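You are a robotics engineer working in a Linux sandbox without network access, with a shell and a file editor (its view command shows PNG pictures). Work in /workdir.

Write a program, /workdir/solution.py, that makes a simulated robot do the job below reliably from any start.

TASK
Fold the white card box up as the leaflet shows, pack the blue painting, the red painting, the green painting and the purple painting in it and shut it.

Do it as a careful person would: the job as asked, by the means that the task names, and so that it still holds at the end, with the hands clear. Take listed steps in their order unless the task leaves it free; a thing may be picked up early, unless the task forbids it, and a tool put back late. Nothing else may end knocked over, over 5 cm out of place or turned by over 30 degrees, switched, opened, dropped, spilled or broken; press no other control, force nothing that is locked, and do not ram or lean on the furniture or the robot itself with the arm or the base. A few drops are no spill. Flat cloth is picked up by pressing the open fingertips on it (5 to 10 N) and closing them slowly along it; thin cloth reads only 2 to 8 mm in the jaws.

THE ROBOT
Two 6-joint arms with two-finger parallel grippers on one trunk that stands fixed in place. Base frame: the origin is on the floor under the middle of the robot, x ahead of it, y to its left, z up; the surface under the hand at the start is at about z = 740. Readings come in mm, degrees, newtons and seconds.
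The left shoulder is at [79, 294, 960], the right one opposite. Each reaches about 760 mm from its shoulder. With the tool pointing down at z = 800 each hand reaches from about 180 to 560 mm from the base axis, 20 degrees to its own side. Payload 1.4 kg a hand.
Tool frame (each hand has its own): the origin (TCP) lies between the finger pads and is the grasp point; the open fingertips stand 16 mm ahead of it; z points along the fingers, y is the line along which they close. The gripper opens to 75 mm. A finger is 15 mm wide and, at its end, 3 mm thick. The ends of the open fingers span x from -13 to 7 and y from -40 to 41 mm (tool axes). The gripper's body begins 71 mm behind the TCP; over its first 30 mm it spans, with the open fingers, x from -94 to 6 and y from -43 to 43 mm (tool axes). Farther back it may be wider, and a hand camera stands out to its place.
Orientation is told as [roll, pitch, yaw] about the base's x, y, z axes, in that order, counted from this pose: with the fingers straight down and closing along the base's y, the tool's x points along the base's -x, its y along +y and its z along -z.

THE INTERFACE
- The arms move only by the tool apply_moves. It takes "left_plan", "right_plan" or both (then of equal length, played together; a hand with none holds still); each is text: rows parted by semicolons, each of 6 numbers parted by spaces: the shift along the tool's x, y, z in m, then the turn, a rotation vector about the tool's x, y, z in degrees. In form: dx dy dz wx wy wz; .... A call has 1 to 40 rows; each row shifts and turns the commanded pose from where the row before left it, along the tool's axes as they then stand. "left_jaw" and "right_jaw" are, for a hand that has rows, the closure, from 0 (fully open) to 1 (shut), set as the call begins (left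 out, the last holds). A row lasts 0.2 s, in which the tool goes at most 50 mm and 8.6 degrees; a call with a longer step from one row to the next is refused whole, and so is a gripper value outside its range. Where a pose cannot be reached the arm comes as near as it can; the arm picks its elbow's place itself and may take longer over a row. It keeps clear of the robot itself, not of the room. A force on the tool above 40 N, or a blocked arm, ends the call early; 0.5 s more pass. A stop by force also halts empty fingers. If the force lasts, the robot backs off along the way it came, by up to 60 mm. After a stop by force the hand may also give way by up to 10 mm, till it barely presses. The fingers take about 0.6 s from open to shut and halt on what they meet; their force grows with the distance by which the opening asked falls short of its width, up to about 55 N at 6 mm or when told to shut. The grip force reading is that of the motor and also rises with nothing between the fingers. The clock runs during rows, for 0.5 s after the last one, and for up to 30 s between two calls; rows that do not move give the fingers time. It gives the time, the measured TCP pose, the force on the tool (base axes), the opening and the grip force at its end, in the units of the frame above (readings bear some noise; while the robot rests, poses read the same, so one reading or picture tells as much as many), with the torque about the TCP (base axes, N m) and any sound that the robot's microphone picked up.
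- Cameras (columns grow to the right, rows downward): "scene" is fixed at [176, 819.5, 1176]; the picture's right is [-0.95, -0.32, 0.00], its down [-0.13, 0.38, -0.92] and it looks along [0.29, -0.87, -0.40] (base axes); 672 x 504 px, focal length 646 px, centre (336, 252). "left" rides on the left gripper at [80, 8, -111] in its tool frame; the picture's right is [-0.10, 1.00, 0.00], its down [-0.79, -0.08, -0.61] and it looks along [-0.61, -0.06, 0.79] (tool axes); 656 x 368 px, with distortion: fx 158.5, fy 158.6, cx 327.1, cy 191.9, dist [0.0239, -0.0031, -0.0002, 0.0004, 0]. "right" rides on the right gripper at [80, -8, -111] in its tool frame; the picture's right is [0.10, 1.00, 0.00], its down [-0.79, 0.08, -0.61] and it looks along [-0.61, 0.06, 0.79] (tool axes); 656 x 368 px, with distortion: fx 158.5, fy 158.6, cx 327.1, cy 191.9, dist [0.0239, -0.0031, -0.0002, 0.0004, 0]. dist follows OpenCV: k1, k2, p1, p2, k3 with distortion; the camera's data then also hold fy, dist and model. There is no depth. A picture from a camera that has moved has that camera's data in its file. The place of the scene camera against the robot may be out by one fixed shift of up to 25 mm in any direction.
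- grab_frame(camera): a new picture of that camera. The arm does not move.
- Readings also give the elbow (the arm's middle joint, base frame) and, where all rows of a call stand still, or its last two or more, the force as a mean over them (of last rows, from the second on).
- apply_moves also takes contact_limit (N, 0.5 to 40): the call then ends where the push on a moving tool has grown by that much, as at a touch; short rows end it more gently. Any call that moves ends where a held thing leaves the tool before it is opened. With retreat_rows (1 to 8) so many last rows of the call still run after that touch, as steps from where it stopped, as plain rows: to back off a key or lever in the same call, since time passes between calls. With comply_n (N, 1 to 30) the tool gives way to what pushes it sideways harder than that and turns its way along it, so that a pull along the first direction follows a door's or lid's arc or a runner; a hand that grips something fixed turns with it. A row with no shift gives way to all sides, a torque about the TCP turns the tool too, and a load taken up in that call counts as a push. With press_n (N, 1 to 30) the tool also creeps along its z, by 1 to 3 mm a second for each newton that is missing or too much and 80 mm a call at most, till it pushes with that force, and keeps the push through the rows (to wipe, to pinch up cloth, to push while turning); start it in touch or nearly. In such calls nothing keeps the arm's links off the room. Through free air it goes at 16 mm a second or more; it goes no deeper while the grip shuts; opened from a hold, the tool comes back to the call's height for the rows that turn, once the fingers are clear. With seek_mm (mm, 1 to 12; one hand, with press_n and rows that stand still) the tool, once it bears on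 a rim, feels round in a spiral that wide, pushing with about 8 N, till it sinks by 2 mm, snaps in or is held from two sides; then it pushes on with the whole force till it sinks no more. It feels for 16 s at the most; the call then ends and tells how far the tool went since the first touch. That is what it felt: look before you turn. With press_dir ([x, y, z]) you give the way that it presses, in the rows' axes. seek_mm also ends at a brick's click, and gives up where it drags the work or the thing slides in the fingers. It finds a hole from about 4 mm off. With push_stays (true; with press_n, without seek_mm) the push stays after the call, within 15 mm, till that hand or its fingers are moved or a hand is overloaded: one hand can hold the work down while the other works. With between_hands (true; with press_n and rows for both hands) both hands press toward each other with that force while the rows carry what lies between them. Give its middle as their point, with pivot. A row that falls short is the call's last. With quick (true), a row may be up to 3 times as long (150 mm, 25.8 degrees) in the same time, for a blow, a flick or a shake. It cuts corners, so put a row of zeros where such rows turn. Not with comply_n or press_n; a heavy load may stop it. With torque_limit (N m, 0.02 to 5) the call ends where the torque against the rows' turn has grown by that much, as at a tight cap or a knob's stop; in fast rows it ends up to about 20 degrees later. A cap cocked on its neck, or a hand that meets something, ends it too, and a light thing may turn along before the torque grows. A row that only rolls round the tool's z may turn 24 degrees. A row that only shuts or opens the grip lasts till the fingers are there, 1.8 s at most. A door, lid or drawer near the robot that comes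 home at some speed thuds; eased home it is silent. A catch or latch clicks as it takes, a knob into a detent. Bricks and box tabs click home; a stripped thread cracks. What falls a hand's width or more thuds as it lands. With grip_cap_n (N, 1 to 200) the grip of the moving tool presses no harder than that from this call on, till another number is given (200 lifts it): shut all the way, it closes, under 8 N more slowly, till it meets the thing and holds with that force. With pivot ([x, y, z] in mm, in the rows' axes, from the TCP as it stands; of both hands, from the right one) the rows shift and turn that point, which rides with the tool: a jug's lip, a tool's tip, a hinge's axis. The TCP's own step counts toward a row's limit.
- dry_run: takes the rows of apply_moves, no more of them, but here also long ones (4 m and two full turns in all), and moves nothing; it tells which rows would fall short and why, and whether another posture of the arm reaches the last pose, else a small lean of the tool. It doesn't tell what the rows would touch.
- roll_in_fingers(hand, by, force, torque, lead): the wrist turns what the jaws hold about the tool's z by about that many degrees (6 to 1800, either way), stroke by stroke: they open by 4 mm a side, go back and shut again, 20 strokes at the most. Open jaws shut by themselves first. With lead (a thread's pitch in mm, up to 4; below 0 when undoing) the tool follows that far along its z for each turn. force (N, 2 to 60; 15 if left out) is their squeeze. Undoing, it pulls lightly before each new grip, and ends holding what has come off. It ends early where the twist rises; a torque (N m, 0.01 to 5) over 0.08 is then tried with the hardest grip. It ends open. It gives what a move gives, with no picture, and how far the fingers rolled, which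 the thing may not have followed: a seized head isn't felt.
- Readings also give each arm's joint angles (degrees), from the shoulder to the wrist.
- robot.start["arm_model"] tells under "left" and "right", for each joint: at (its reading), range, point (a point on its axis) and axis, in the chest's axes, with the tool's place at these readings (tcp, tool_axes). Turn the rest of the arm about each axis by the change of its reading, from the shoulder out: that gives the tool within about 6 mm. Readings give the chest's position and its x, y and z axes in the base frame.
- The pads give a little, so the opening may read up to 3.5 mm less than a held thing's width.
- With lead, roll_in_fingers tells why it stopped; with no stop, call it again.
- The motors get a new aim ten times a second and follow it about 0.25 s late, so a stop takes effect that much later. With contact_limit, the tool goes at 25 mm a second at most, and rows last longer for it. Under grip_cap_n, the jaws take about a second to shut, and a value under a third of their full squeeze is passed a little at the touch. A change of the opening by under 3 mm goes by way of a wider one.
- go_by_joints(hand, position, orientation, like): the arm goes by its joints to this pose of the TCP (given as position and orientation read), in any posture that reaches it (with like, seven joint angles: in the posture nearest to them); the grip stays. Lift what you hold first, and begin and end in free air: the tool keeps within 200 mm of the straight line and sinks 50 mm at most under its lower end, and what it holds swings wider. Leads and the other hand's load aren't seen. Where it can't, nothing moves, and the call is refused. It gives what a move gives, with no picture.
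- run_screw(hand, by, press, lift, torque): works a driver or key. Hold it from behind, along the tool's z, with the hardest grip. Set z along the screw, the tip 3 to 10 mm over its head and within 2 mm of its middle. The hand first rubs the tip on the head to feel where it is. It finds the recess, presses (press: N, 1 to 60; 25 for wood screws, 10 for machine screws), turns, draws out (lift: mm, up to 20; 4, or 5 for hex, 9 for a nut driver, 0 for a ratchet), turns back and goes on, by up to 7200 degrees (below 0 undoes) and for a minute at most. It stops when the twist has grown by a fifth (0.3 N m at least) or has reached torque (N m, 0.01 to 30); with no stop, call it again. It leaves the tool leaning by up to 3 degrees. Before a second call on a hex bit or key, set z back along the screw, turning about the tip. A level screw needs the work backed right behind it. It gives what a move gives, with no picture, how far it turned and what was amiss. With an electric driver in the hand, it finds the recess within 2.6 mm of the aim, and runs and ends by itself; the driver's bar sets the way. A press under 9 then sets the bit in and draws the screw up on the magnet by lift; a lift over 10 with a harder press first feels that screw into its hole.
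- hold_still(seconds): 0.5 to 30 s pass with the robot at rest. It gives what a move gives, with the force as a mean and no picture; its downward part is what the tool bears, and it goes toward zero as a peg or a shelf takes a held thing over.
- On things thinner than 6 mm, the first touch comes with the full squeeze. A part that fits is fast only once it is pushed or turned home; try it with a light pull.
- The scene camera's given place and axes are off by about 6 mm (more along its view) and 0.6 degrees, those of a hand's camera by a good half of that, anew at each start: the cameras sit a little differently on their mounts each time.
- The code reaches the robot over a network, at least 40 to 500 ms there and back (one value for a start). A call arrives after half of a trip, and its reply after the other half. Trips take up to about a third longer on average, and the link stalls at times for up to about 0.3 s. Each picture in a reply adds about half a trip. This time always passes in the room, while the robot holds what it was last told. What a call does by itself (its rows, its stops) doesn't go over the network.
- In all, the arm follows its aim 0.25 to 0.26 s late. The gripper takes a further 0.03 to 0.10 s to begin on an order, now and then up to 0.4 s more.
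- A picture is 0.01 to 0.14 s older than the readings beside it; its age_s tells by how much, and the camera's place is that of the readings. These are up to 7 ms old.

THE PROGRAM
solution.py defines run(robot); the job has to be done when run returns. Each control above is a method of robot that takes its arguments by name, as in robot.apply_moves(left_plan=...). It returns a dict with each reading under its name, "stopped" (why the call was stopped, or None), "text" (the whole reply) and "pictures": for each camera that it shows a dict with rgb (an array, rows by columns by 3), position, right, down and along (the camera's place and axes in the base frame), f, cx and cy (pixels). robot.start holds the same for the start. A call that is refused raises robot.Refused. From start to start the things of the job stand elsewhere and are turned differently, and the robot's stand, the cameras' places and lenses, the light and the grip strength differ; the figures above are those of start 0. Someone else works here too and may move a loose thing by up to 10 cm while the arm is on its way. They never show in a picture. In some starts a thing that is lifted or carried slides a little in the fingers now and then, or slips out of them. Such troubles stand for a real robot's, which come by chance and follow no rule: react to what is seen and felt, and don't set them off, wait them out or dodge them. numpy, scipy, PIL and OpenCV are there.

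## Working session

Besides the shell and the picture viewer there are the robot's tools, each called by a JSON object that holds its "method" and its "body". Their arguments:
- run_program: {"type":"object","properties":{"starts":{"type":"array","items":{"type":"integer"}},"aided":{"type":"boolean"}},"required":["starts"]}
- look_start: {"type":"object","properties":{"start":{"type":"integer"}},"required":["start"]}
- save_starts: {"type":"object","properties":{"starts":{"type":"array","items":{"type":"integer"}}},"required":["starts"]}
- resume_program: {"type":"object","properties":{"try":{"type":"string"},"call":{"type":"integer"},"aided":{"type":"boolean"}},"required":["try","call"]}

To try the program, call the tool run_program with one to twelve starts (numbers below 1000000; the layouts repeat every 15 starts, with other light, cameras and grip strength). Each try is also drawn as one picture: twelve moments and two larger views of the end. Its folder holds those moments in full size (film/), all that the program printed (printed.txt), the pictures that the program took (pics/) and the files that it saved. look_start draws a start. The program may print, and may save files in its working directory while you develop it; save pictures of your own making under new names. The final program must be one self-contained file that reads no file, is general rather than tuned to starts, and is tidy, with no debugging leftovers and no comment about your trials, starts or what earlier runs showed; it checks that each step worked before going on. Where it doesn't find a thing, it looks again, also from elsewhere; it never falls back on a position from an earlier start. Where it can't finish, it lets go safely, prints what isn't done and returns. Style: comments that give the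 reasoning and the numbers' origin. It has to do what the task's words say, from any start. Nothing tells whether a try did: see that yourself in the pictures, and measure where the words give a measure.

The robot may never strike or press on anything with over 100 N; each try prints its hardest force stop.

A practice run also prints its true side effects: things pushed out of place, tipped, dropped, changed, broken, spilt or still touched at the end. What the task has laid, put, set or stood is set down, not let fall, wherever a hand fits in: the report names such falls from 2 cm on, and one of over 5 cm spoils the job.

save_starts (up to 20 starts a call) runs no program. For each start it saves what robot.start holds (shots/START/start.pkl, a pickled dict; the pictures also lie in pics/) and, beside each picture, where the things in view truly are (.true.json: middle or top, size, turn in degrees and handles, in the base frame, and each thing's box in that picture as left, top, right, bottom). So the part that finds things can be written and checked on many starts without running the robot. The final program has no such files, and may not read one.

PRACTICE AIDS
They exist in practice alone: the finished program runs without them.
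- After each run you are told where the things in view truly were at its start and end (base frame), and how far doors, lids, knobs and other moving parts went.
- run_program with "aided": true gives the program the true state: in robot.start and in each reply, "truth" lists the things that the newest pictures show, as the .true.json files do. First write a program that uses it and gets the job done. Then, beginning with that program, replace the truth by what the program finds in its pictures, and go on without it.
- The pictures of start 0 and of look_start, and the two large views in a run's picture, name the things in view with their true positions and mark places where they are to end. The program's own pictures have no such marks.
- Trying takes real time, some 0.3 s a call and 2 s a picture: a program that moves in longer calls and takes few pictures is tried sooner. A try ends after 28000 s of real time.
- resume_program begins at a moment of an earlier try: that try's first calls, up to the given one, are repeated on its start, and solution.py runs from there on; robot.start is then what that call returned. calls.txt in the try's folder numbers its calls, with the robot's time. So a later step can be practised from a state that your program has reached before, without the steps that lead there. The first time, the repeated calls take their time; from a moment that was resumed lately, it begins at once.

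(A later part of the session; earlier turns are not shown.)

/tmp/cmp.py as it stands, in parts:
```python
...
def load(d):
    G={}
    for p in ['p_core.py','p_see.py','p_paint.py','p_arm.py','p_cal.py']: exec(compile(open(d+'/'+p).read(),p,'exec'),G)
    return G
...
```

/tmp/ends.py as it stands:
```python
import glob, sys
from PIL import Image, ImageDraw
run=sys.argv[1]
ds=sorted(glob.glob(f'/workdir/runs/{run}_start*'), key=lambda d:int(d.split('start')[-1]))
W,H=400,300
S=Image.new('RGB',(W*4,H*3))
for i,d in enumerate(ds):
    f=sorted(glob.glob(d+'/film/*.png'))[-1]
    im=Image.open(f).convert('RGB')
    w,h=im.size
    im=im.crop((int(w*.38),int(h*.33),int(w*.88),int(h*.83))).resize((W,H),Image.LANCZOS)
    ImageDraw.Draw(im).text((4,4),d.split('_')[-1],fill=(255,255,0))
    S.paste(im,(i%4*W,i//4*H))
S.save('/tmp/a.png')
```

{"method": "run_program", "body": {"starts": [113,114,115,116,117,118,119,120,121,122,123,124]}}

```text
start 113: the program ran to its end; ended at 1182 s after 653 calls; force stops 0; side effects: none; picture: runs/091_start113/film.png
truly, at the start (base frame, mm): white card box middle [465.0, 70.0, 741.0], turned -79.0 degrees; blue painting middle [616.0, 289.0, 748.0], turned 116.0 degrees; white card box inside top [467.0, 70.0, 743.0], turned -79.0 degrees; red painting middle [475.0, -248.0, 748.0], turned 107.0 degrees; green painting middle [414.0, 404.0, 748.0], turned 158.0 degrees; purple painting middle [424.0, -136.0, 748.0], turned -13.0 degrees; white card box left front ear middle [352.0, 162.0, 741.0], turned to -0.0 degrees (shut 90.0, open 0.0); white card box inner wall middle [328.0, 42.0, 741.0], turned to 0.0 degrees (shut 90.0, open 0.0); white card box right front ear middle [396.0, -59.0,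 741.0], turned to -0.0 degrees (shut 90.0, open 0.0); white card box wall top middle [352.0, 47.0, 741.0], turned to -0.0 degrees (shut 90.0, open 0.0); white card box front wall middle [376.0, 52.0, 741.0], turned to -0.0 degrees (shut 90.0, open 0.0); white card box left side middle [443.0, 181.0, 741.0], turned to 0.0 degrees (shut 90.0, open 0.0); white card box right side middle [487.0, -41.0, 741.0], turned to 0.0 degrees (shut 90.0, open 0.0); white card box left back ear middle [532.0, 198.0, 741.0], turned to 0.0 degrees (shut 90.0, open 0.0); white card box back wall middle [554.0, 87.0, 741.0], turned to -0.0 degrees (shut 90.0, open 0.0); white card box right back ear middle [575.0, -24.0, 741.0], turned to 0.0 degrees (shut 90.0, open 0.0)
truly, at the end (base frame, mm): white card box middle [416.0, -48.0, 741.0], turned -1.0 degrees; white card box inside top [416.0, -46.0, 743.0], turned -1.0 degrees; yellow divider middle [373.0, -525.0, 785.0], turned -90.0 degrees; red divider middle [415.0, -525.0, 785.0], turned -90.0 degrees; blue divider middle [455.0, -525.0, 785.0], turned -90.0 degrees; divider rack middle [456.0, -525.0, 751.0], turned -90.0 degrees; red divider middle [497.0, -525.0, 785.0], turned -90.0 degrees; yellow divider middle [539.0, -525.0, 785.0], turned -90.0 degrees; gold roller middle [376.0, 629.0, 761.0], turned 37.0 degrees; white card box left front ear middle [351.0, -112.0, 763.0], turned to 89.5 degrees (shut 90.0, open 0.0); white card box wall top middle [415.0, -114.0, 785.0], turned to 89.8 degrees (shut 90.0, open 0.0); white card box front wall middle [415.0, -117.0, 763.0], turned to 89.3 degrees (shut 90.0, open 0.0); white card box inner wall middle [415.0, -110.0, 763.0], turned to 89.2 degrees (shut 90.0, open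 0.0); silver roller middle [441.0, 640.0, 761.0], turned 8.0 degrees; roller rest middle [446.0, 640.0, 746.0], turned -90.0 degrees; hand wheel middle [514.0, 640.0, 769.0], turned 180.0 degrees
truly, parts that move: white card box left front ear turns from 90 (shut) to 0 (open) degrees: -0 at the start, -43.6 to 162.7 on the way, 89.5 at the end; white card box inner wall turns from 90 (shut) to 0 (open) degrees: 0 at the start, -0.4 to 109.5 on the way, 89.2 at the end; white card box right front ear turns from 90 (shut) to 0 (open) degrees: -0 at the start, -35.3 to 162.8 on the way, 89.5 at the end; white card box wall top turns from 90 (shut) to 0 (open) degrees: -0 at the start, -0.8 to 98.5 on the way, 89.8 at the end; white card box front wall turns from 90 (shut) to 0 (open) degrees: -0 at the start, -2.5 to 90.9 on the way, 89.3 at the end; white card box left side turns from 90 (shut) to 0 (open) degrees: 0 at the start, -0.1 to 151 on the way, 89.1 at the end; white card box right side turns from 90 (shut) to 0 (open) degrees: 0 at the start, 0 to 148.6 on the way, 89 at the end; white card box left back ear turns from 90 (shut) to 0 (open) degrees: 0 at the start, -43.5 to 166.4 on the way, 89.3 at the end
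The box is folded, packed and shut.

start 114: the program ran to its end; ended at 1245 s after 688 calls; force stops 1, the hardest at 40 N; side effects: none; picture: runs/091_start114/film.png
truly, at the start (base frame, mm): white card box middle [470.0, -21.0, 741.0], turned -124.0 degrees; blue painting middle [395.0, 325.0, 748.0], turned -26.0 degrees; white card box inside top [471.0, -22.0, 743.0], turned -124.0 degrees; red painting middle [350.0, -296.0, 748.0], turned -84.0 degrees; green painting middle [451.0, 218.0, 748.0], turned 0.0 degrees; purple painting middle [579.0, -347.0, 748.0], turned -142.0 degrees; white card box inner wall middle [354.0, 58.0, 741.0], turned to 0.0 degrees (shut 90.0, open 0.0); white card box wall top middle [374.0, 44.0, 741.0], turned to -0.0 degrees (shut 90.0, open 0.0); white card box front wall middle [395.0, 30.0, 741.0], turned to -0.0 degrees (shut 90.0, open 0.0); white card box left front ear middle [457.0, 125.0, 741.0], turned to -0.0 degrees (shut 90.0, open 0.0); white card box right front ear middle [330.0, -62.0, 741.0], turned to -0.0 degrees (shut 90.0, open 0.0); white card box right side middle [406.0, -114.0, 741.0], turned to 0.0 degrees (shut 90.0, open 0.0); white card box left side middle [534.0, 73.0, 741.0], turned to 0.0 degrees (shut 90.0, open 0.0); white card box right back ear middle [481.0, -165.0, 741.0], turned to 0.0 degrees (shut 90.0, open 0.0); white card box back wall middle [545.0, -72.0, 741.0], turned to -0.0 degrees (shut 90.0, open 0.0); white card box left back ear middle [608.0, 22.0, 741.0], turned to 0.0 degrees (shut 90.0, open 0.0)
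truly, at the end (base frame, mm): white card box middle [403.0, -41.0, 741.0], turned -1.0 degrees; white card box inside top [403.0, -39.0, 743.0], turned -1.0 degrees; gold roller middle [426.0, 529.0, 761.0], turned 37.0 degrees; silver roller middle [491.0, 540.0, 761.0], turned 8.0 degrees; yellow divider middle [423.0, -625.0, 785.0], turned -90.0 degrees; white card box left front ear middle [337.0, -106.0, 763.0], turned to 89.5 degrees (shut 90.0, open 0.0); roller rest middle [496.0, 540.0, 746.0], turned -90.0 degrees; white card box wall top middle [402.0, -107.0, 785.0], turned to 82.7 degrees (shut 90.0, open 0.0); white card box front wall middle [402.0, -110.0, 763.0], turned to 89.4 degrees (shut 90.0, open 0.0); red divider middle [465.0, -625.0, 785.0], turned -90.0 degrees; white card box inner wall middle [402.0, -103.0, 764.0], turned to 96.4 degrees (shut 90.0, open 0.0); blue divider middle [505.0, -625.0, 785.0], turned -90.0 degrees; hand wheel middle [564.0, 540.0, 769.0], turned 180.0 degrees; divider rack middle [506.0, -625.0, 751.0], turned -90.0 degrees; white card box left side middle [311.0, -39.0, 763.0], turned to 89.5 degrees (shut 90.0, open 0.0); white card box left lid wing middle [318.0, -36.0, 765.0], turned to 96.5 degrees (shut 90.0, open 0.0)
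truly, parts that move: white card box inner wall turns from 90 (shut) to 0 (open) degrees: 0 at the start, -0.1 to 109.7 on the way, 96.4 at the end; white card box wall top turns from 90 (shut) to 0 (open) degrees: -0 at the start, -0.5 to 97.4 on the way, 82.7 at the end; white card box front wall turns from 90 (shut) to 0 (open) degrees: -0 at the start, -2.6 to 91.1 on the way, 89.4 at the end; white card box left front ear turns from 90 (shut) to 0 (open) degrees: -0 at the start, -36.9 to 163.3 on the way, 89.5 at the end; white card box right front ear turns from 90 (shut) to 0 (open) degrees: -0 at the start, -31.7 to 163.3 on the way, 89.5 at the end; white card box right side turns from 90 (shut) to 0 (open) degrees: 0 at the start, -0.1 to 148 on the way, 88.5 at the end; white card box left side turns from 90 (shut) to 0 (open) degrees: 0 at the start, -0.1 to 149.4 on the way, 89.5 at the end; white card box right back ear turns from 90 (shut) to 0 (open) degrees: 0 at the start, -31.7 to 165.2 on the way, 89.9 at the end
Trying again, as stopped in row 3 (left hand): the force on the tool passed its limit at 40 N (the readings are from after the stop); the commanded pose is now the measured one.
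The box is folded, packed and shut.

start 115: the program ran to its end; ended at 1389 s after 675 calls; force stops 0; side effects: none; picture: runs/091_start115/film.png
truly, at the start (base frame, mm): white card box middle [409.0, -18.0, 741.0], turned -79.0 degrees; blue painting middle [331.0, 164.0, 748.0], turned 169.0 degrees; white card box inside top [410.0, -17.0, 743.0], turned -79.0 degrees; red painting middle [345.0, -243.0, 748.0], turned -155.0 degrees; green painting middle [403.0, 275.0, 748.0], turned -48.0 degrees; purple painting middle [489.0, -228.0, 748.0], turned 155.0 degrees; white card box left front ear middle [296.0, 76.0, 741.0], turned to -0.0 degrees (shut 90.0, open 0.0); white card box right front ear middle [339.0, -146.0, 741.0], turned to -0.0 degrees (shut 90.0, open 0.0); white card box left side middle [387.0, 93.0, 741.0], turned to 0.0 degrees (shut 90.0, open 0.0); white card box right side middle [430.0, -129.0, 741.0], turned to 0.0 degrees (shut 90.0, open 0.0); white card box front wall middle [320.0, -35.0, 741.0], turned to -0.0 degrees (shut 90.0, open 0.0); white card box wall top middle [295.0, -39.0, 741.0], turned to -0.0 degrees (shut 90.0, open 0.0); white card box left back ear middle [476.0, 110.0, 741.0], turned to 0.0 degrees (shut 90.0, open 0.0); white card box inner wall middle [271.0, -44.0, 741.0], turned to -0.0 degrees (shut 90.0, open 0.0); white card box right back ear middle [518.0, -112.0, 741.0], turned to 0.0 degrees (shut 90.0, open 0.0); white card box back wall middle [498.0, -1.0, 741.0], turned to -0.0 degrees (shut 90.0, open 0.0)
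truly, at the end (base frame, mm): white card box middle [412.0, -47.0, 741.0], turned -1.0 degrees; white card box inside top [412.0, -45.0, 743.0], turned -1.0 degrees; yellow divider middle [373.0, -575.0, 785.0], turned -90.0 degrees; red divider middle [415.0, -575.0, 785.0], turned -90.0 degrees; gold roller middle [376.0, 579.0, 761.0], turned 37.0 degrees; blue divider middle [455.0, -575.0, 785.0], turned -90.0 degrees; silver roller middle [441.0, 590.0, 761.0], turned 8.0 degrees; divider rack middle [456.0, -575.0, 751.0], turned -90.0 degrees; red divider middle [497.0, -575.0, 785.0], turned -90.0 degrees; roller rest middle [446.0, 590.0, 746.0], turned -90.0 degrees; white card box left front ear middle [346.0, -111.0, 763.0], turned to 89.5 degrees (shut 90.0, open 0.0); white card box wall top middle [410.0, -113.0, 785.0], turned to 87.8 degrees (shut 90.0, open 0.0); white card box front wall middle [410.0, -116.0, 763.0], turned to 89.3 degrees (shut 90.0, open 0.0); hand wheel middle [514.0, 590.0, 769.0], turned 180.0 degrees; white card box inner wall middle [410.0, -109.0, 764.0], turned to 91.3 degrees (shut 90.0, open 0.0); yellow divider middle [539.0, -575.0, 785.0], turned -90.0 degrees
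truly, parts that move: white card box left front ear turns from 90 (shut) to 0 (open) degrees: -0 at the start, -41.1 to 162.7 on the way, 89.5 at the end; white card box right front ear turns from 90 (shut) to 0 (open) degrees: -0 at the start, -25 to 163.1 on the way, 89.5 at the end; white card box left side turns from 90 (shut) to 0 (open) degrees: 0 at the start, -0.1 to 150.1 on the way, 89 at the end; white card box right side turns from 90 (shut) to 0 (open) degrees: 0 at the start, -0.1 to 145.5 on the way, 88.8 at the end; white card box front wall turns from 90 (shut) to 0 (open) degrees: -0 at the start, -1.9 to 90.9 on the way, 89.3 at the end; white card box wall top turns from 90 (shut) to 0 (open) degrees: -0 at the start, -0.5 to 98.2 on the way, 87.8 at the end; white card box left back ear turns from 90 (shut) to 0 (open) degrees: 0 at the start, -41 to 166.2 on the way, 90.3 at the end; white card box inner wall turns from 90 (shut) to 0 (open) degrees: -0 at the start, -0.2 to 109.2 on the way, 91.3 at the end
The box is folded, packed and shut.

start 116: the program ran to its end; ended at 1394 s after 655 calls; force stops 0; side effects: none; picture: runs/091_start116/film.png
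truly, at the start (base frame, mm): white card box middle [419.0, 59.0, 741.0], turned -93.0 degrees; blue painting middle [480.0, 423.0, 748.0], turned 13.0 degrees; white card box inside top [421.0, 59.0, 743.0], turned -93.0 degrees; red painting middle [381.0, -156.0, 748.0], turned -24.0 degrees; green painting middle [660.0, 245.0, 748.0], turned 160.0 degrees; purple painting middle [558.0, -181.0, 748.0], turned 65.0 degrees; white card box left front ear middle [332.0, 176.0, 741.0], turned to -0.0 degrees (shut 90.0, open 0.0); white card box left side middle [424.0, 172.0, 741.0], turned to 0.0 degrees (shut 90.0, open 0.0); yellow divider middle [373.0, -525.0, 785.0], turned -90.0 degrees; white card box front wall middle [329.0, 63.0, 741.0], turned to -0.0 degrees (shut 90.0, open 0.0); white card box wall top middle [304.0, 64.0, 741.0], turned to -0.0 degrees (shut 90.0, open 0.0); white card box inner wall middle [279.0, 66.0, 741.0], turned to 0.0 degrees (shut 90.0, open 0.0); red divider middle [415.0, -525.0, 785.0], turned -90.0 degrees; white card box left back ear middle [514.0, 168.0, 741.0], turned to 0.0 degrees (shut 90.0, open 0.0); blue divider middle [455.0, -525.0, 785.0], turned -90.0 degrees; divider rack middle [456.0, -525.0, 751.0], turned -90.0 degrees
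truly, at the end (base frame, mm): white card box middle [404.0, -47.0, 741.0], turned -1.0 degrees; yellow divider middle [373.0, -525.0, 785.0], turned -90.0 degrees; red divider middle [415.0, -525.0, 785.0], turned -90.0 degrees; blue divider middle [455.0, -525.0, 785.0], turned -90.0 degrees; divider rack middle [456.0, -525.0, 751.0], turned -90.0 degrees; red divider middle [497.0, -525.0, 785.0], turned -90.0 degrees; gold roller middle [376.0, 629.0, 761.0], turned 37.0 degrees; white card box left front ear middle [339.0, -112.0, 763.0], turned to 89.5 degrees (shut 90.0, open 0.0); yellow divider middle [539.0, -525.0, 785.0], turned -90.0 degrees; white card box wall top middle [403.0, -113.0, 785.0], turned to 88.5 degrees (shut 90.0, open 0.0); white card box front wall middle [403.0, -116.0, 763.0], turned to 89.3 degrees (shut 90.0, open 0.0); white card box inner wall middle [403.0, -109.0, 764.0], turned to 90.6 degrees (shut 90.0, open 0.0); silver roller middle [441.0, 640.0, 761.0], turned 8.0 degrees; roller rest middle [446.0, 640.0, 746.0], turned -90.0 degrees; white card box left side middle [313.0, -45.0, 763.0], turned to 89.6 degrees (shut 90.0, open 0.0); white card box left lid wing middle [320.0, -41.0, 766.0], turned to 97.9 degrees (shut 90.0, open 0.0)
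truly, parts that move: white card box left front ear turns from 90 (shut) to 0 (open) degrees: -0 at the start, -36.3 to 162.2 on the way, 89.5 at the end; white card box left side turns from 90 (shut) to 0 (open) degrees: 0 at the start, 0 to 149.1 on the way, 89.6 at the end; white card box front wall turns from 90 (shut) to 0 (open) degrees: -0 at the start, -1.9 to 90.9 on the way, 89.3 at the end; white card box wall top turns from 90 (shut) to 0 (open) degrees: -0 at the start, -0.6 to 98.9 on the way, 88.5 at the end; white card box inner wall turns from 90 (shut) to 0 (open) degrees: 0 at the start, -0.3 to 108 on the way, 90.6 at the end; white card box left back ear turns from 90 (shut) to 0 (open) degrees: 0 at the start, -36.3 to 166.1 on the way, 89.3 at the end; white card box back wall turns from 90 (shut) to 0 (open) degrees: -0 at the start, -2.6 to 90.7 on the way, 87.3 at the end; white card box right side turns from 90 (shut) to 0 (open) degrees: 0 at the start, 0 to 148 on the way, 88.9 at the end
Trying again, as the blue painting is not in the fingers.
The box is folded, packed and shut.

start 117: the program ran to its end; ended at 1258 s after 651 calls; force stops 0; side effects: none; picture: runs/091_start117/film.png
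truly, at the start (base frame, mm): white card box middle [409.0, -47.0, 741.0], turned -87.0 degrees; blue painting middle [384.0, 156.0, 748.0], turned -102.0 degrees; white card box inside top [411.0, -47.0, 743.0], turned -87.0 degrees; red painting middle [397.0, -256.0, 748.0], turned -43.0 degrees; green painting middle [569.0, 176.0, 748.0], turned 149.0 degrees; purple painting middle [515.0, -259.0, 748.0], turned -26.0 degrees; white card box left front ear middle [310.0, 61.0, 741.0], turned to -0.0 degrees (shut 90.0, open 0.0); white card box left side middle [403.0, 66.0, 741.0], turned to 0.0 degrees (shut 90.0, open 0.0); white card box right side middle [415.0, -160.0, 741.0], turned to 0.0 degrees (shut 90.0, open 0.0); white card box right front ear middle [322.0, -165.0, 741.0], turned to -0.0 degrees (shut 90.0, open 0.0); white card box front wall middle [318.0, -52.0, 741.0], turned to -0.0 degrees (shut 90.0, open 0.0); white card box wall top middle [293.0, -53.0, 741.0], turned to -0.0 degrees (shut 90.0, open 0.0); white card box right back ear middle [505.0, -155.0, 741.0], turned to 0.0 degrees (shut 90.0, open 0.0); white card box inner wall middle [269.0, -54.0, 741.0], turned to 0.0 degrees (shut 90.0, open 0.0); white card box left back ear middle [493.0, 70.0, 741.0], turned to 0.0 degrees (shut 90.0, open 0.0); white card box back wall middle [499.0, -42.0, 741.0], turned to -0.0 degrees (shut 90.0, open 0.0)
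truly, at the end (base frame, mm): white card box middle [420.0, -42.0, 741.0], turned -1.0 degrees; white card box inside top [420.0, -40.0, 743.0], turned -1.0 degrees; gold roller middle [376.0, 529.0, 761.0], turned 37.0 degrees; silver roller middle [441.0, 540.0, 761.0], turned 8.0 degrees; roller rest middle [446.0, 540.0, 746.0], turned -90.0 degrees; yellow divider middle [373.0, -625.0, 785.0], turned -90.0 degrees; red divider middle [415.0, -625.0, 785.0], turned -90.0 degrees; hand wheel middle [514.0, 540.0, 769.0], turned 180.0 degrees; blue divider middle [455.0, -625.0, 785.0], turned -90.0 degrees; white card box left front ear middle [354.0, -106.0, 763.0], turned to 89.5 degrees (shut 90.0, open 0.0); white card box wall top middle [419.0, -108.0, 785.0], turned to 90.0 degrees (shut 90.0, open 0.0); white card box front wall middle [419.0, -111.0, 763.0], turned to 89.3 degrees (shut 90.0, open 0.0); divider rack middle [456.0, -625.0, 751.0], turned -90.0 degrees; red divider middle [497.0, -625.0, 785.0], turned -90.0 degrees; white card box inner wall middle [419.0, -104.0, 763.0], turned to 89.1 degrees (shut 90.0, open 0.0); yellow divider middle [539.0, -625.0, 785.0], turned -90.0 degrees
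truly, parts that move: white card box left front ear turns from 90 (shut) to 0 (open) degrees: -0 at the start, -30.1 to 163.2 on the way, 89.5 at the end; white card box left side turns from 90 (shut) to 0 (open) degrees: 0 at the start, -0.1 to 147.5 on the way, 89.1 at the end; white card box right side turns from 90 (shut) to 0 (open) degrees: 0 at the start, -0.1 to 152.1 on the way, 89 at the end; white card box right front ear turns from 90 (shut) to 0 (open) degrees: -0 at the start, -48.1 to 163.4 on the way, 89.5 at the end; white card box front wall turns from 90 (shut) to 0 (open) degrees: -0 at the start, -2.1 to 90.9 on the way, 89.3 at the end; white card box wall top turns from 90 (shut) to 0 (open) degrees: -0 at the start, -0.4 to 98.8 on the way, 90 at the end; white card box right back ear turns from 90 (shut) to 0 (open) degrees: 0 at the start, -48 to 165.2 on the way, 89.5 at the end; white card box inner wall turns from 90 (shut) to 0 (open) degrees: 0 at the start, -0.1 to 109.1 on the way, 89.1 at the end
The box is folded, packed and shut.

start 118: the program ran to its end; ended at 1463 s after 645 calls; force stops 0; side effects: none; picture: runs/091_start118/film.png
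truly, at the start (base frame, mm): white card box middle [405.0, -11.0, 741.0], turned -105.0 degrees; blue painting middle [413.0, 195.0, 748.0], turned -118.0 degrees; white card box inside top [407.0, -11.0, 743.0], turned -105.0 degrees; red painting middle [397.0, -276.0, 748.0], turned 41.0 degrees; green painting middle [638.0, 208.0, 748.0], turned 61.0 degrees; purple painting middle [588.0, -276.0, 748.0], turned 140.0 degrees; white card box left front ear middle [345.0, 122.0, 741.0], turned to -0.0 degrees (shut 90.0, open 0.0); white card box wall top middle [294.0, 19.0, 741.0], turned to -0.0 degrees (shut 90.0, open 0.0); white card box front wall middle [318.0, 12.0, 741.0], turned to -0.0 degrees (shut 90.0, open 0.0); white card box inner wall middle [270.0, 25.0, 741.0], turned to 0.0 degrees (shut 90.0, open 0.0); white card box left side middle [435.0, 98.0, 741.0], turned to 0.0 degrees (shut 90.0, open 0.0); white card box right front ear middle [287.0, -96.0, 741.0], turned to -0.0 degrees (shut 90.0, open 0.0); white card box left back ear middle [522.0, 75.0, 741.0], turned to 0.0 degrees (shut 90.0, open 0.0); white card box right side middle [376.0, -120.0, 741.0], turned to 0.0 degrees (shut 90.0, open 0.0); white card box back wall middle [493.0, -34.0, 741.0], turned to -0.0 degrees (shut 90.0, open 0.0); white card box right back ear middle [463.0, -143.0, 741.0], turned to 0.0 degrees (shut 90.0, open 0.0)
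truly, at the end (base frame, mm): white card box middle [407.0, -49.0, 741.0], turned -1.0 degrees; gold roller middle [326.0, 529.0, 761.0], turned 37.0 degrees; silver roller middle [391.0, 540.0, 761.0], turned 8.0 degrees; roller rest middle [396.0, 540.0, 746.0], turned -90.0 degrees; hand wheel middle [464.0, 540.0, 769.0], turned 180.0 degrees; yellow divider middle [323.0, -625.0, 785.0], turned -90.0 degrees; red divider middle [365.0, -625.0, 785.0], turned -90.0 degrees; blue divider middle [405.0, -625.0, 785.0], turned -90.0 degrees; white card box left front ear middle [341.0, -113.0, 763.0], turned to 89.5 degrees (shut 90.0, open 0.0); red divider middle [447.0, -625.0, 785.0], turned -90.0 degrees; divider rack middle [406.0, -625.0, 751.0], turned -90.0 degrees; white card box wall top middle [405.0, -115.0, 785.0], turned to 88.3 degrees (shut 90.0, open 0.0); white card box front wall middle [405.0, -118.0, 763.0], turned to 89.3 degrees (shut 90.0, open 0.0); white card box inner wall middle [405.0, -111.0, 764.0], turned to 90.9 degrees (shut 90.0, open 0.0); yellow divider middle [489.0, -625.0, 785.0], turned -90.0 degrees; white card box left side middle [315.0, -47.0, 763.0], turned to 89.7 degrees (shut 90.0, open 0.0)
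truly, parts that move: white card box left front ear turns from 90 (shut) to 0 (open) degrees: -0 at the start, -25.7 to 163.4 on the way, 89.5 at the end; white card box wall top turns from 90 (shut) to 0 (open) degrees: -0 at the start, -1.2 to 97.7 on the way, 88.3 at the end; white card box front wall turns from 90 (shut) to 0 (open) degrees: -0 at the start, -3.2 to 90.7 on the way, 89.3 at the end; white card box inner wall turns from 90 (shut) to 0 (open) degrees: 0 at the start, -0.6 to 109.7 on the way, 90.9 at the end; white card box left side turns from 90 (shut) to 0 (open) degrees: 0 at the start, 0 to 145.7 on the way, 89.7 at the end; white card box right front ear turns from 90 (shut) to 0 (open) degrees: -0 at the start, -49.6 to 162.5 on the way, 89.5 at the end; white card box left back ear turns from 90 (shut) to 0 (open) degrees: 0 at the start, -25.7 to 166.3 on the way, 89.4 at the end; white card box right side turns from 90 (shut) to 0 (open) degrees: 0 at the start, 0 to 152.7 on the way, 88.9 at the end
The box is folded, packed and shut.

start 119: the program ran to its end; ended at 1266 s after 648 calls; force stops 0; side effects: none; picture: runs/091_start119/film.png
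truly, at the start (base frame, mm): white card box middle [401.0, 11.0, 741.0], turned -97.0 degrees; blue painting middle [395.0, 281.0, 748.0], turned -84.0 degrees; white card box inside top [403.0, 11.0, 743.0], turned -97.0 degrees; red painting middle [284.0, -218.0, 748.0], turned -170.0 degrees; green painting middle [282.0, 236.0, 748.0], turned 124.0 degrees; purple painting middle [444.0, -189.0, 748.0], turned -126.0 degrees; white card box right front ear middle [295.0, -89.0, 741.0], turned to -0.0 degrees (shut 90.0, open 0.0); white card box right side middle [387.0, -101.0, 741.0], turned to 0.0 degrees (shut 90.0, open 0.0); white card box left front ear middle [324.0, 135.0, 741.0], turned to -0.0 degrees (shut 90.0, open 0.0); white card box front wall middle [311.0, 23.0, 741.0], turned to -0.0 degrees (shut 90.0, open 0.0); white card box wall top middle [287.0, 26.0, 741.0], turned to -0.0 degrees (shut 90.0, open 0.0); white card box right back ear middle [476.0, -113.0, 741.0], turned to 0.0 degrees (shut 90.0, open 0.0); white card box inner wall middle [263.0, 29.0, 741.0], turned to 0.0 degrees (shut 90.0, open 0.0); white card box left side middle [416.0, 123.0, 741.0], turned to 0.0 degrees (shut 90.0, open 0.0); white card box back wall middle [491.0, -1.0, 741.0], turned to -0.0 degrees (shut 90.0, open 0.0); white card box left back ear middle [506.0, 111.0, 741.0], turned to 0.0 degrees (shut 90.0, open 0.0)
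truly, at the end (base frame, mm): white card box middle [402.0, -37.0, 741.0], turned -1.0 degrees; white card box inside top [402.0, -35.0, 743.0], turned -1.0 degrees; yellow divider middle [323.0, -575.0, 785.0], turned -90.0 degrees; red divider middle [365.0, -575.0, 785.0], turned -90.0 degrees; gold roller middle [326.0, 579.0, 761.0], turned 37.0 degrees; blue divider middle [405.0, -575.0, 785.0], turned -90.0 degrees; silver roller middle [391.0, 590.0, 761.0], turned 8.0 degrees; red divider middle [447.0, -575.0, 785.0], turned -90.0 degrees; divider rack middle [406.0, -575.0, 751.0], turned -90.0 degrees; roller rest middle [396.0, 590.0, 746.0], turned -90.0 degrees; yellow divider middle [489.0, -575.0, 785.0], turned -90.0 degrees; hand wheel middle [464.0, 590.0, 769.0], turned 180.0 degrees; white card box left front ear middle [336.0, -101.0, 763.0], turned to 89.5 degrees (shut 90.0, open 0.0); white card box wall top middle [401.0, -103.0, 785.0], turned to 87.9 degrees (shut 90.0, open 0.0); white card box front wall middle [401.0, -106.0, 763.0], turned to 89.3 degrees (shut 90.0, open 0.0); white card box inner wall middle [401.0, -99.0, 764.0], turned to 91.3 degrees (shut 90.0, open 0.0)
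truly, parts that move: white card box right front ear turns from 90 (shut) to 0 (open) degrees: -0 at the start, -54.9 to 163.6 on the way, 89.5 at the end; white card box right side turns from 90 (shut) to 0 (open) degrees: 0 at the start, 0 to 154.2 on the way, 88.9 at the end; white card box left front ear turns from 90 (shut) to 0 (open) degrees: -0 at the start, -48.6 to 162.7 on the way, 89.5 at the end; white card box front wall turns from 90 (shut) to 0 (open) degrees: -0 at the start, -1.7 to 90.9 on the way, 89.3 at the end; white card box wall top turns from 90 (shut) to 0 (open) degrees: -0 at the start, -0.4 to 98.4 on the way, 87.9 at the end; white card box right back ear turns from 90 (shut) to 0 (open) degrees: 0 at the start, -54.8 to 166.4 on the way, 89.9 at the end; white card box inner wall turns from 90 (shut) to 0 (open) degrees: 0 at the start, -0.2 to 106.6 on the way, 91.3 at the end; white card box left side turns from 90 (shut) to 0 (open) degrees: 0 at the start, -0.1 to 152.5 on the way, 89 at the end
The box is folded, packed and shut.

start 120: the program ran to its end; ended at 1493 s after 698 calls; force stops 0; side effects: none; picture: runs/091_start120/film.png
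truly, at the start (base frame, mm): white card box middle [398.0, 3.0, 741.0], turned -119.0 degrees; blue painting middle [256.0, 295.0, 748.0], turned 66.0 degrees; white card box inside top [400.0, 2.0, 743.0], turned -119.0 degrees; red painting middle [271.0, -252.0, 748.0], turned 109.0 degrees; green painting middle [384.0, 279.0, 748.0], turned -129.0 degrees; purple painting middle [421.0, -230.0, 748.0], turned -145.0 degrees; white card box left front ear middle [373.0, 147.0, 741.0], turned to -0.0 degrees (shut 90.0, open 0.0); white card box inner wall middle [276.0, 72.0, 741.0], turned to 0.0 degrees (shut 90.0, open 0.0); white card box wall top middle [298.0, 60.0, 741.0], turned to -0.0 degrees (shut 90.0, open 0.0); white card box front wall middle [319.0, 47.0, 741.0], turned to -0.0 degrees (shut 90.0, open 0.0); white card box right front ear middle [262.0, -50.0, 741.0], turned to -0.0 degrees (shut 90.0, open 0.0); white card box right side middle [343.0, -96.0, 741.0], turned to 0.0 degrees (shut 90.0, open 0.0); white card box left side middle [454.0, 101.0, 741.0], turned to 0.0 degrees (shut 90.0, open 0.0); white card box right back ear middle [421.0, -140.0, 741.0], turned to 0.0 degrees (shut 90.0, open 0.0); white card box left back ear middle [532.0, 57.0, 741.0], turned to 0.0 degrees (shut 90.0, open 0.0); white card box back wall middle [477.0, -42.0, 741.0], turned to -0.0 degrees (shut 90.0, open 0.0)
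truly, at the end (base frame, mm): white card box inside top [411.0, -49.0, 743.0], turned -1.0 degrees; yellow divider middle [323.0, -575.0, 785.0], turned -90.0 degrees; red divider middle [365.0, -575.0, 785.0], turned -90.0 degrees; blue divider middle [405.0, -575.0, 785.0], turned -90.0 degrees; gold roller middle [326.0, 579.0, 761.0], turned 37.0 degrees; red divider middle [447.0, -575.0, 785.0], turned -90.0 degrees; divider rack middle [406.0, -575.0, 751.0], turned -90.0 degrees; silver roller middle [391.0, 590.0, 761.0], turned 8.0 degrees; roller rest middle [396.0, 590.0, 746.0], turned -90.0 degrees; yellow divider middle [489.0, -575.0, 785.0], turned -90.0 degrees; hand wheel middle [464.0, 590.0, 769.0], turned 180.0 degrees; white card box left front ear middle [345.0, -115.0, 763.0], turned to 89.5 degrees (shut 90.0, open 0.0); white card box wall top middle [410.0, -117.0, 784.0], turned to 91.1 degrees (shut 90.0, open 0.0); white card box front wall middle [410.0, -120.0, 763.0], turned to 89.3 degrees (shut 90.0, open 0.0); white card box inner wall middle [410.0, -113.0, 763.0], turned to 88.2 degrees (shut 90.0, open 0.0); white card box left side middle [320.0, -49.0, 763.0], turned to 89.7 degrees (shut 90.0, open 0.0)
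truly, parts that move: white card box left front ear turns from 90 (shut) to 0 (open) degrees: -0 at the start, -39.2 to 163.2 on the way, 89.5 at the end; white card box inner wall turns from 90 (shut) to 0 (open) degrees: 0 at the start, -0.2 to 109.5 on the way, 88.2 at the end; white card box wall top turns from 90 (shut) to 0 (open) degrees: -0 at the start, -0.7 to 98 on the way, 91.1 at the end; white card box front wall turns from 90 (shut) to 0 (open) degrees: -0 at the start, -1.8 to 90.6 on the way, 89.3 at the end; white card box right front ear turns from 90 (shut) to 0 (open) degrees: -0 at the start, -50.1 to 161.7 on the way, 89.5 at the end; white card box right side turns from 90 (shut) to 0 (open) degrees: 0 at the start, -0.1 to 152.6 on the way, 89.2 at the end; white card box left side turns from 90 (shut) to 0 (open) degrees: 0 at the start, -0.1 to 149.7 on the way, 89.7 at the end; white card box right back ear turns from 90 (shut) to 0 (open) degrees: 0 at the start, -50.1 to 166.1 on the way, 89.4 at the end
Trying again, as the card slipped off the fingertip.
The box is folded, packed and shut.

start 121: the program ran to its end; ended at 1246 s after 670 calls; force stops 0; side effects: none; picture: runs/091_start121/film.png
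truly, at the start (base frame, mm): white card box middle [468.0, 44.0, 741.0], turned -95.0 degrees; blue painting middle [317.0, 265.0, 748.0], turned 61.0 degrees; white card box inside top [469.0, 44.0, 743.0], turned -95.0 degrees; red painting middle [397.0, -142.0, 748.0], turned -30.0 degrees; green painting middle [434.0, 270.0, 748.0], turned 126.0 degrees; purple painting middle [292.0, -118.0, 748.0], turned 140.0 degrees; yellow divider middle [373.0, -525.0, 785.0], turned -90.0 degrees; white card box left front ear middle [386.0, 165.0, 741.0], turned to -0.0 degrees (shut 90.0, open 0.0); red divider middle [415.0, -525.0, 785.0], turned -90.0 degrees; white card box inner wall middle [328.0, 57.0, 741.0], turned to 0.0 degrees (shut 90.0, open 0.0); white card box wall top middle [352.0, 55.0, 741.0], turned to -0.0 degrees (shut 90.0, open 0.0); white card box front wall middle [377.0, 53.0, 741.0], turned to -0.0 degrees (shut 90.0, open 0.0); blue divider middle [455.0, -525.0, 785.0], turned -90.0 degrees; white card box left side middle [478.0, 157.0, 741.0], turned to 0.0 degrees (shut 90.0, open 0.0); red divider middle [497.0, -525.0, 785.0], turned -90.0 degrees; divider rack middle [456.0, -525.0, 751.0], turned -90.0 degrees
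truly, at the end (base frame, mm): white card box middle [400.0, -46.0, 741.0], turned -1.0 degrees; white card box inside top [400.0, -44.0, 743.0], turned -1.0 degrees; yellow divider middle [373.0, -525.0, 785.0], turned -90.0 degrees; red divider middle [415.0, -525.0, 785.0], turned -90.0 degrees; blue divider middle [455.0, -525.0, 785.0], turned -90.0 degrees; divider rack middle [456.0, -525.0, 751.0], turned -90.0 degrees; red divider middle [497.0, -525.0, 785.0], turned -90.0 degrees; gold roller middle [376.0, 629.0, 761.0], turned 37.0 degrees; white card box left front ear middle [334.0, -110.0, 763.0], turned to 89.5 degrees (shut 90.0, open 0.0); yellow divider middle [539.0, -525.0, 785.0], turned -90.0 degrees; white card box wall top middle [398.0, -112.0, 784.0], turned to 90.7 degrees (shut 90.0, open 0.0); white card box front wall middle [398.0, -115.0, 763.0], turned to 89.3 degrees (shut 90.0, open 0.0); white card box inner wall middle [398.0, -108.0, 763.0], turned to 88.4 degrees (shut 90.0, open 0.0); silver roller middle [441.0, 640.0, 761.0], turned 8.0 degrees; roller rest middle [446.0, 640.0, 746.0], turned -90.0 degrees; white card box left side middle [308.0, -44.0, 763.0], turned to 89.6 degrees (shut 90.0, open 0.0)
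truly, parts that move: white card box left front ear turns from 90 (shut) to 0 (open) degrees: -0 at the start, -33.2 to 162.7 on the way, 89.5 at the end; white card box inner wall turns from 90 (shut) to 0 (open) degrees: 0 at the start, -0.1 to 108.7 on the way, 88.4 at the end; white card box wall top turns from 90 (shut) to 0 (open) degrees: -0 at the start, -0.5 to 98.1 on the way, 90.7 at the end; white card box front wall turns from 90 (shut) to 0 (open) degrees: -0 at the start, -2.3 to 90.6 on the way, 89.3 at the end; white card box left side turns from 90 (shut) to 0 (open) degrees: 0 at the start, 0 to 148.4 on the way, 89.6 at the end; white card box back wall turns from 90 (shut) to 0 (open) degrees: -0 at the start, -2.2 to 90.6 on the way, 88.6 at the end; white card box left back ear turns from 90 (shut) to 0 (open) degrees: 0 at the start, -33.2 to 165.3 on the way, 89.4 at the end; white card box right side turns from 90 (shut) to 0 (open) degrees: 0 at the start, 0 to 153.9 on the way, 89.1 at the end
The box is folded, packed and shut.

start 122: the program ran to its end; ended at 1282 s after 666 calls; force stops 0; side effects: none; picture: runs/091_start122/film.png
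truly, at the start (base frame, mm): white card box middle [390.0, -61.0, 741.0], turned -87.0 degrees; blue painting middle [284.0, 289.0, 748.0], turned -51.0 degrees; white card box inside top [391.0, -61.0, 743.0], turned -87.0 degrees; red painting middle [556.0, -216.0, 748.0], turned -18.0 degrees; green painting middle [424.0, 185.0, 748.0], turned -72.0 degrees; purple painting middle [401.0, -311.0, 748.0], turned -20.0 degrees; white card box right front ear middle [303.0, -179.0, 741.0], turned to -0.0 degrees (shut 90.0, open 0.0); white card box front wall middle [299.0, -66.0, 741.0], turned to -0.0 degrees (shut 90.0, open 0.0); white card box wall top middle [274.0, -68.0, 741.0], turned to -0.0 degrees (shut 90.0, open 0.0); white card box left front ear middle [291.0, 46.0, 741.0], turned to -0.0 degrees (shut 90.0, open 0.0); white card box inner wall middle [250.0, -69.0, 741.0], turned to 0.0 degrees (shut 90.0, open 0.0); white card box right side middle [396.0, -174.0, 741.0], turned to 0.0 degrees (shut 90.0, open 0.0); white card box left side middle [383.0, 52.0, 741.0], turned to 0.0 degrees (shut 90.0, open 0.0); white card box left back ear middle [473.0, 57.0, 741.0], turned to 0.0 degrees (shut 90.0, open 0.0); white card box right back ear middle [486.0, -169.0, 741.0], turned to 0.0 degrees (shut 90.0, open 0.0); white card box back wall middle [480.0, -56.0, 741.0], turned to -0.0 degrees (shut 90.0, open 0.0)
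truly, at the end (base frame, mm): white card box middle [413.0, -43.0, 741.0], turned -1.0 degrees; white card box inside top [413.0, -42.0, 743.0], turned -1.0 degrees; gold roller middle [326.0, 529.0, 761.0], turned 37.0 degrees; silver roller middle [391.0, 540.0, 761.0], turned 8.0 degrees; roller rest middle [396.0, 540.0, 746.0], turned -90.0 degrees; hand wheel middle [464.0, 540.0, 769.0], turned 180.0 degrees; yellow divider middle [323.0, -625.0, 785.0], turned -90.0 degrees; red divider middle [365.0, -625.0, 785.0], turned -90.0 degrees; blue divider middle [405.0, -625.0, 785.0], turned -90.0 degrees; red divider middle [447.0, -625.0, 785.0], turned -90.0 degrees; divider rack middle [406.0, -625.0, 751.0], turned -90.0 degrees; white card box left front ear middle [348.0, -108.0, 763.0], turned to 89.5 degrees (shut 90.0, open 0.0); white card box wall top middle [412.0, -109.0, 785.0], turned to 89.4 degrees (shut 90.0, open 0.0); white card box front wall middle [412.0, -113.0, 763.0], turned to 89.3 degrees (shut 90.0, open 0.0); yellow divider middle [489.0, -625.0, 785.0], turned -90.0 degrees; white card box inner wall middle [412.0, -106.0, 763.0], turned to 89.7 degrees (shut 90.0, open 0.0)
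truly, parts that move: white card box right front ear turns from 90 (shut) to 0 (open) degrees: -0 at the start, -30.1 to 162.9 on the way, 89.5 at the end; white card box front wall turns from 90 (shut) to 0 (open) degrees: -0 at the start, -1.6 to 90.8 on the way, 89.3 at the end; white card box wall top turns from 90 (shut) to 0 (open) degrees: -0 at the start, -0.5 to 98.7 on the way, 89.4 at the end; white card box left front ear turns from 90 (shut) to 0 (open) degrees: -0 at the start, -57.7 to 163.3 on the way, 89.5 at the end; white card box inner wall turns from 90 (shut) to 0 (open) degrees: 0 at the start, -0.3 to 109.1 on the way, 89.7 at the end; white card box right side turns from 90 (shut) to 0 (open) degrees: 0 at the start, -0.1 to 147.4 on the way, 89.1 at the end; white card box left side turns from 90 (shut) to 0 (open) degrees: 0 at the start, -0.1 to 155 on the way, 89.1 at the end; white card box left back ear turns from 90 (shut) to 0 (open) degrees: 0 at the start, -57.7 to 164.3 on the way, 89.7 at the end
The box is folded, packed and shut.

start 123: the program ran to its end; ended at 1271 s after 656 calls; force stops 0; side effects: none; picture: runs/091_start123/film.png
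truly, at the start (base frame, mm): white card box middle [447.0, 105.0, 741.0], turned -101.0 degrees; blue painting middle [394.0, 340.0, 748.0], turned -95.0 degrees; white card box inside top [449.0, 105.0, 743.0], turned -101.0 degrees; red painting middle [424.0, -153.0, 748.0], turned 87.0 degrees; green painting middle [486.0, 383.0, 748.0], turned 168.0 degrees; purple painting middle [565.0, -125.0, 748.0], turned -82.0 degrees; yellow divider middle [373.0, -475.0, 785.0], turned -90.0 degrees; white card box left front ear middle [377.0, 233.0, 741.0], turned to -0.0 degrees (shut 90.0, open 0.0); red divider middle [415.0, -475.0, 785.0], turned -90.0 degrees; white card box left side middle [468.0, 216.0, 741.0], turned to 0.0 degrees (shut 90.0, open 0.0); blue divider middle [455.0, -475.0, 785.0], turned -90.0 degrees; white card box inner wall middle [309.0, 131.0, 741.0], turned to 0.0 degrees (shut 90.0, open 0.0); white card box wall top middle [333.0, 127.0, 741.0], turned to -0.0 degrees (shut 90.0, open 0.0); white card box front wall middle [358.0, 122.0, 741.0], turned to -0.0 degrees (shut 90.0, open 0.0); divider rack middle [456.0, -475.0, 751.0], turned -90.0 degrees; red divider middle [497.0, -475.0, 785.0], turned -90.0 degrees
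truly, at the end (base frame, mm): white card box middle [395.0, -47.0, 741.0], turned -1.0 degrees; white card box inside top [395.0, -45.0, 743.0], turned -1.0 degrees; yellow divider middle [373.0, -475.0, 785.0], turned -90.0 degrees; red divider middle [415.0, -475.0, 785.0], turned -90.0 degrees; blue divider middle [455.0, -475.0, 785.0], turned -90.0 degrees; divider rack middle [456.0, -475.0, 751.0], turned -90.0 degrees; red divider middle [497.0, -475.0, 785.0], turned -90.0 degrees; yellow divider middle [539.0, -475.0, 785.0], turned -90.0 degrees; white card box left front ear middle [329.0, -111.0, 763.0], turned to 89.5 degrees (shut 90.0, open 0.0); white card box wall top middle [393.0, -113.0, 785.0], turned to 89.4 degrees (shut 90.0, open 0.0); white card box front wall middle [393.0, -116.0, 763.0], turned to 89.3 degrees (shut 90.0, open 0.0); white card box inner wall middle [393.0, -109.0, 763.0], turned to 89.8 degrees (shut 90.0, open 0.0); gold roller middle [376.0, 679.0, 761.0], turned 37.0 degrees; white card box left side middle [303.0, -45.0, 763.0], turned to 89.8 degrees (shut 90.0, open 0.0); white card box left lid wing middle [310.0, -40.0, 765.0], turned to 97.2 degrees (shut 90.0, open 0.0); silver roller middle [441.0, 690.0, 761.0], turned 8.0 degrees
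truly, parts that move: white card box left front ear turns from 90 (shut) to 0 (open) degrees: -0 at the start, -59.3 to 162.9 on the way, 89.5 at the end; white card box left side turns from 90 (shut) to 0 (open) degrees: 0 at the start, 0 to 155.7 on the way, 89.8 at the end; white card box inner wall turns from 90 (shut) to 0 (open) degrees: 0 at the start, -0.8 to 109.4 on the way, 89.8 at the end; white card box wall top turns from 90 (shut) to 0 (open) degrees: -0 at the start, -1.4 to 98.8 on the way, 89.4 at the end; white card box front wall turns from 90 (shut) to 0 (open) degrees: -0 at the start, -2.3 to 90.9 on the way, 89.3 at the end; white card box back wall turns from 90 (shut) to 0 (open) degrees: -0 at the start, -2.4 to 90.6 on the way, 87.3 at the end; white card box right side turns from 90 (shut) to 0 (open) degrees: 0 at the start, 0 to 158.5 on the way, 89 at the end; white card box left back ear turns from 90 (shut) to 0 (open) degrees: 0 at the start, -59.3 to 166.8 on the way, 89.3 at the end
The box is folded, packed and shut.

start 124: the program ran to its end; ended at 1262 s after 702 calls; force stops 0; side effects: none; picture: runs/091_start124/film.png
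truly, at the start (base frame, mm): white card box middle [458.0, 53.0, 741.0], turned -105.0 degrees; blue painting middle [628.0, 266.0, 748.0], turned 165.0 degrees; white card box inside top [459.0, 53.0, 743.0], turned -105.0 degrees; red painting middle [329.0, -209.0, 748.0], turned -53.0 degrees; green painting middle [352.0, 265.0, 748.0], turned 101.0 degrees; purple painting middle [478.0, -201.0, 748.0], turned 9.0 degrees; yellow divider middle [373.0, -525.0, 785.0], turned -90.0 degrees; white card box left front ear middle [397.0, 186.0, 741.0], turned to -0.0 degrees (shut 90.0, open 0.0); red divider middle [415.0, -525.0, 785.0], turned -90.0 degrees; white card box inner wall middle [322.0, 89.0, 741.0], turned to 0.0 degrees (shut 90.0, open 0.0); white card box wall top middle [346.0, 83.0, 741.0], turned to -0.0 degrees (shut 90.0, open 0.0); white card box front wall middle [370.0, 77.0, 741.0], turned to -0.0 degrees (shut 90.0, open 0.0); white card box left side middle [487.0, 163.0, 741.0], turned to 0.0 degrees (shut 90.0, open 0.0); blue divider middle [455.0, -525.0, 785.0], turned -90.0 degrees; divider rack middle [456.0, -525.0, 751.0], turned -90.0 degrees; red divider middle [497.0, -525.0, 785.0], turned -90.0 degrees
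truly, at the end (base frame, mm): white card box middle [411.0, -45.0, 741.0], turned -1.0 degrees; white card box inside top [411.0, -43.0, 743.0], turned -1.0 degrees; yellow divider middle [373.0, -525.0, 785.0], turned -90.0 degrees; red divider middle [415.0, -525.0, 785.0], turned -90.0 degrees; blue divider middle [455.0, -525.0, 785.0], turned -90.0 degrees; divider rack middle [456.0, -525.0, 751.0], turned -90.0 degrees; red divider middle [497.0, -525.0, 785.0], turned -90.0 degrees; gold roller middle [376.0, 629.0, 761.0], turned 37.0 degrees; yellow divider middle [539.0, -525.0, 785.0], turned -90.0 degrees; white card box left front ear middle [345.0, -110.0, 763.0], turned to 89.5 degrees (shut 90.0, open 0.0); white card box wall top middle [410.0, -111.0, 784.0], turned to 91.1 degrees (shut 90.0, open 0.0); white card box front wall middle [410.0, -114.0, 763.0], turned to 89.3 degrees (shut 90.0, open 0.0); silver roller middle [441.0, 640.0, 761.0], turned 8.0 degrees; white card box inner wall middle [410.0, -107.0, 763.0], turned to 88.1 degrees (shut 90.0, open 0.0); roller rest middle [446.0, 640.0, 746.0], turned -90.0 degrees; hand wheel middle [514.0, 640.0, 769.0], turned 180.0 degrees
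truly, parts that move: white card box left front ear turns from 90 (shut) to 0 (open) degrees: -0 at the start, -46 to 163.3 on the way, 89.5 at the end; white card box inner wall turns from 90 (shut) to 0 (open) degrees: 0 at the start, -0.3 to 110.1 on the way, 88.1 at the end; white card box wall top turns from 90 (shut) to 0 (open) degrees: -0 at the start, -0.7 to 98.7 on the way, 91.1 at the end; white card box front wall turns from 90 (shut) to 0 (open) degrees: -0 at the start, -2.9 to 90.9 on the way, 89.3 at the end; white card box left side turns from 90 (shut) to 0 (open) degrees: 0 at the start, 0 to 151.6 on the way, 89.2 at the end; white card box back wall turns from 90 (shut) to 0 (open) degrees: -0 at the start, -1.9 to 90.6 on the way, 87.3 at the end; white card box right side turns from 90 (shut) to 0 (open) degrees: 0 at the start, -0.1 to 154.3 on the way, 89.1 at the end; white card box right front ear turns from 90 (shut) to 0 (open) degrees: -0 at the start, -54.1 to 162.8 on the way, 89.5 at the end
Trying again, as the blue painting is not in the fingers.
Trying again, as stopped in row 10 (right hand): the held thing left the tool; the commanded pose is now the measured one.
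The box is folded, packed and shut.
```

```bash
cd /workdir; python3 /tmp/ends.py 091; cp /tmp/a.png /tmp/ends91.png; cat > /tmp/inside3.py <<'E'
import glob, sys, json
import numpy as np
from PIL import Image, ImageDraw
run=sys.argv[1]
ds=sorted(glob.glob(f'/workdir/runs/{run}_start*'), key=lambda d:int(d.split('start')[-1]))
W,H=260,200
S=Image.new('RGB',(W*6,H*6))
def crop(f,p):
    j=json.load(open(f.replace('.png','.json')))
    d=np.array(p)-j['position']
    u=j['cx']+j['f']*d@np.array(j['right'])/(d@np.array(j['along'])); v=j['cy']+j['f']*d@np.array(j['down'])/(d@np.array(j['along']))
    return Image.open(f).convert('RGB').crop((int(u-91),int(v-70),int(u+91),int(v+70))).resize((W,H),Image.LANCZOS)
num=lambda f:int(f.split('/')[-1].split('_')[0])
for i,d in enumerate(ds):
    fs=[f for f in sorted(glob.glob(d+'/pics/*.png'), key=num) if 'right' in f]
    k=max(j for j in range(1,len(fs)) if num(fs[j])-num(fs[j-1])>20)
    for c,f in enumerate((fs[k-2],fs[k-1],fs[-1])):
        im=crop(f,[408,-42,770])
        ImageDraw.Draw(im).text((4,4),d.split('_')[-1]+' '+f.split('/')[-1],fill=(255,255,0))
        S.paste(im,((i%2*3+c)*W,i//2*H))
S.save('/tmp/inside91.png')
E
python3 /tmp/inside3.py 091; cmp solution.py solution_final_88.py && echo same; grep -n -i "DEV\b\|pickle\|open(\|truth\|start [0-9]\|run [0-9]" solution.py | head
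```

```text
same
```

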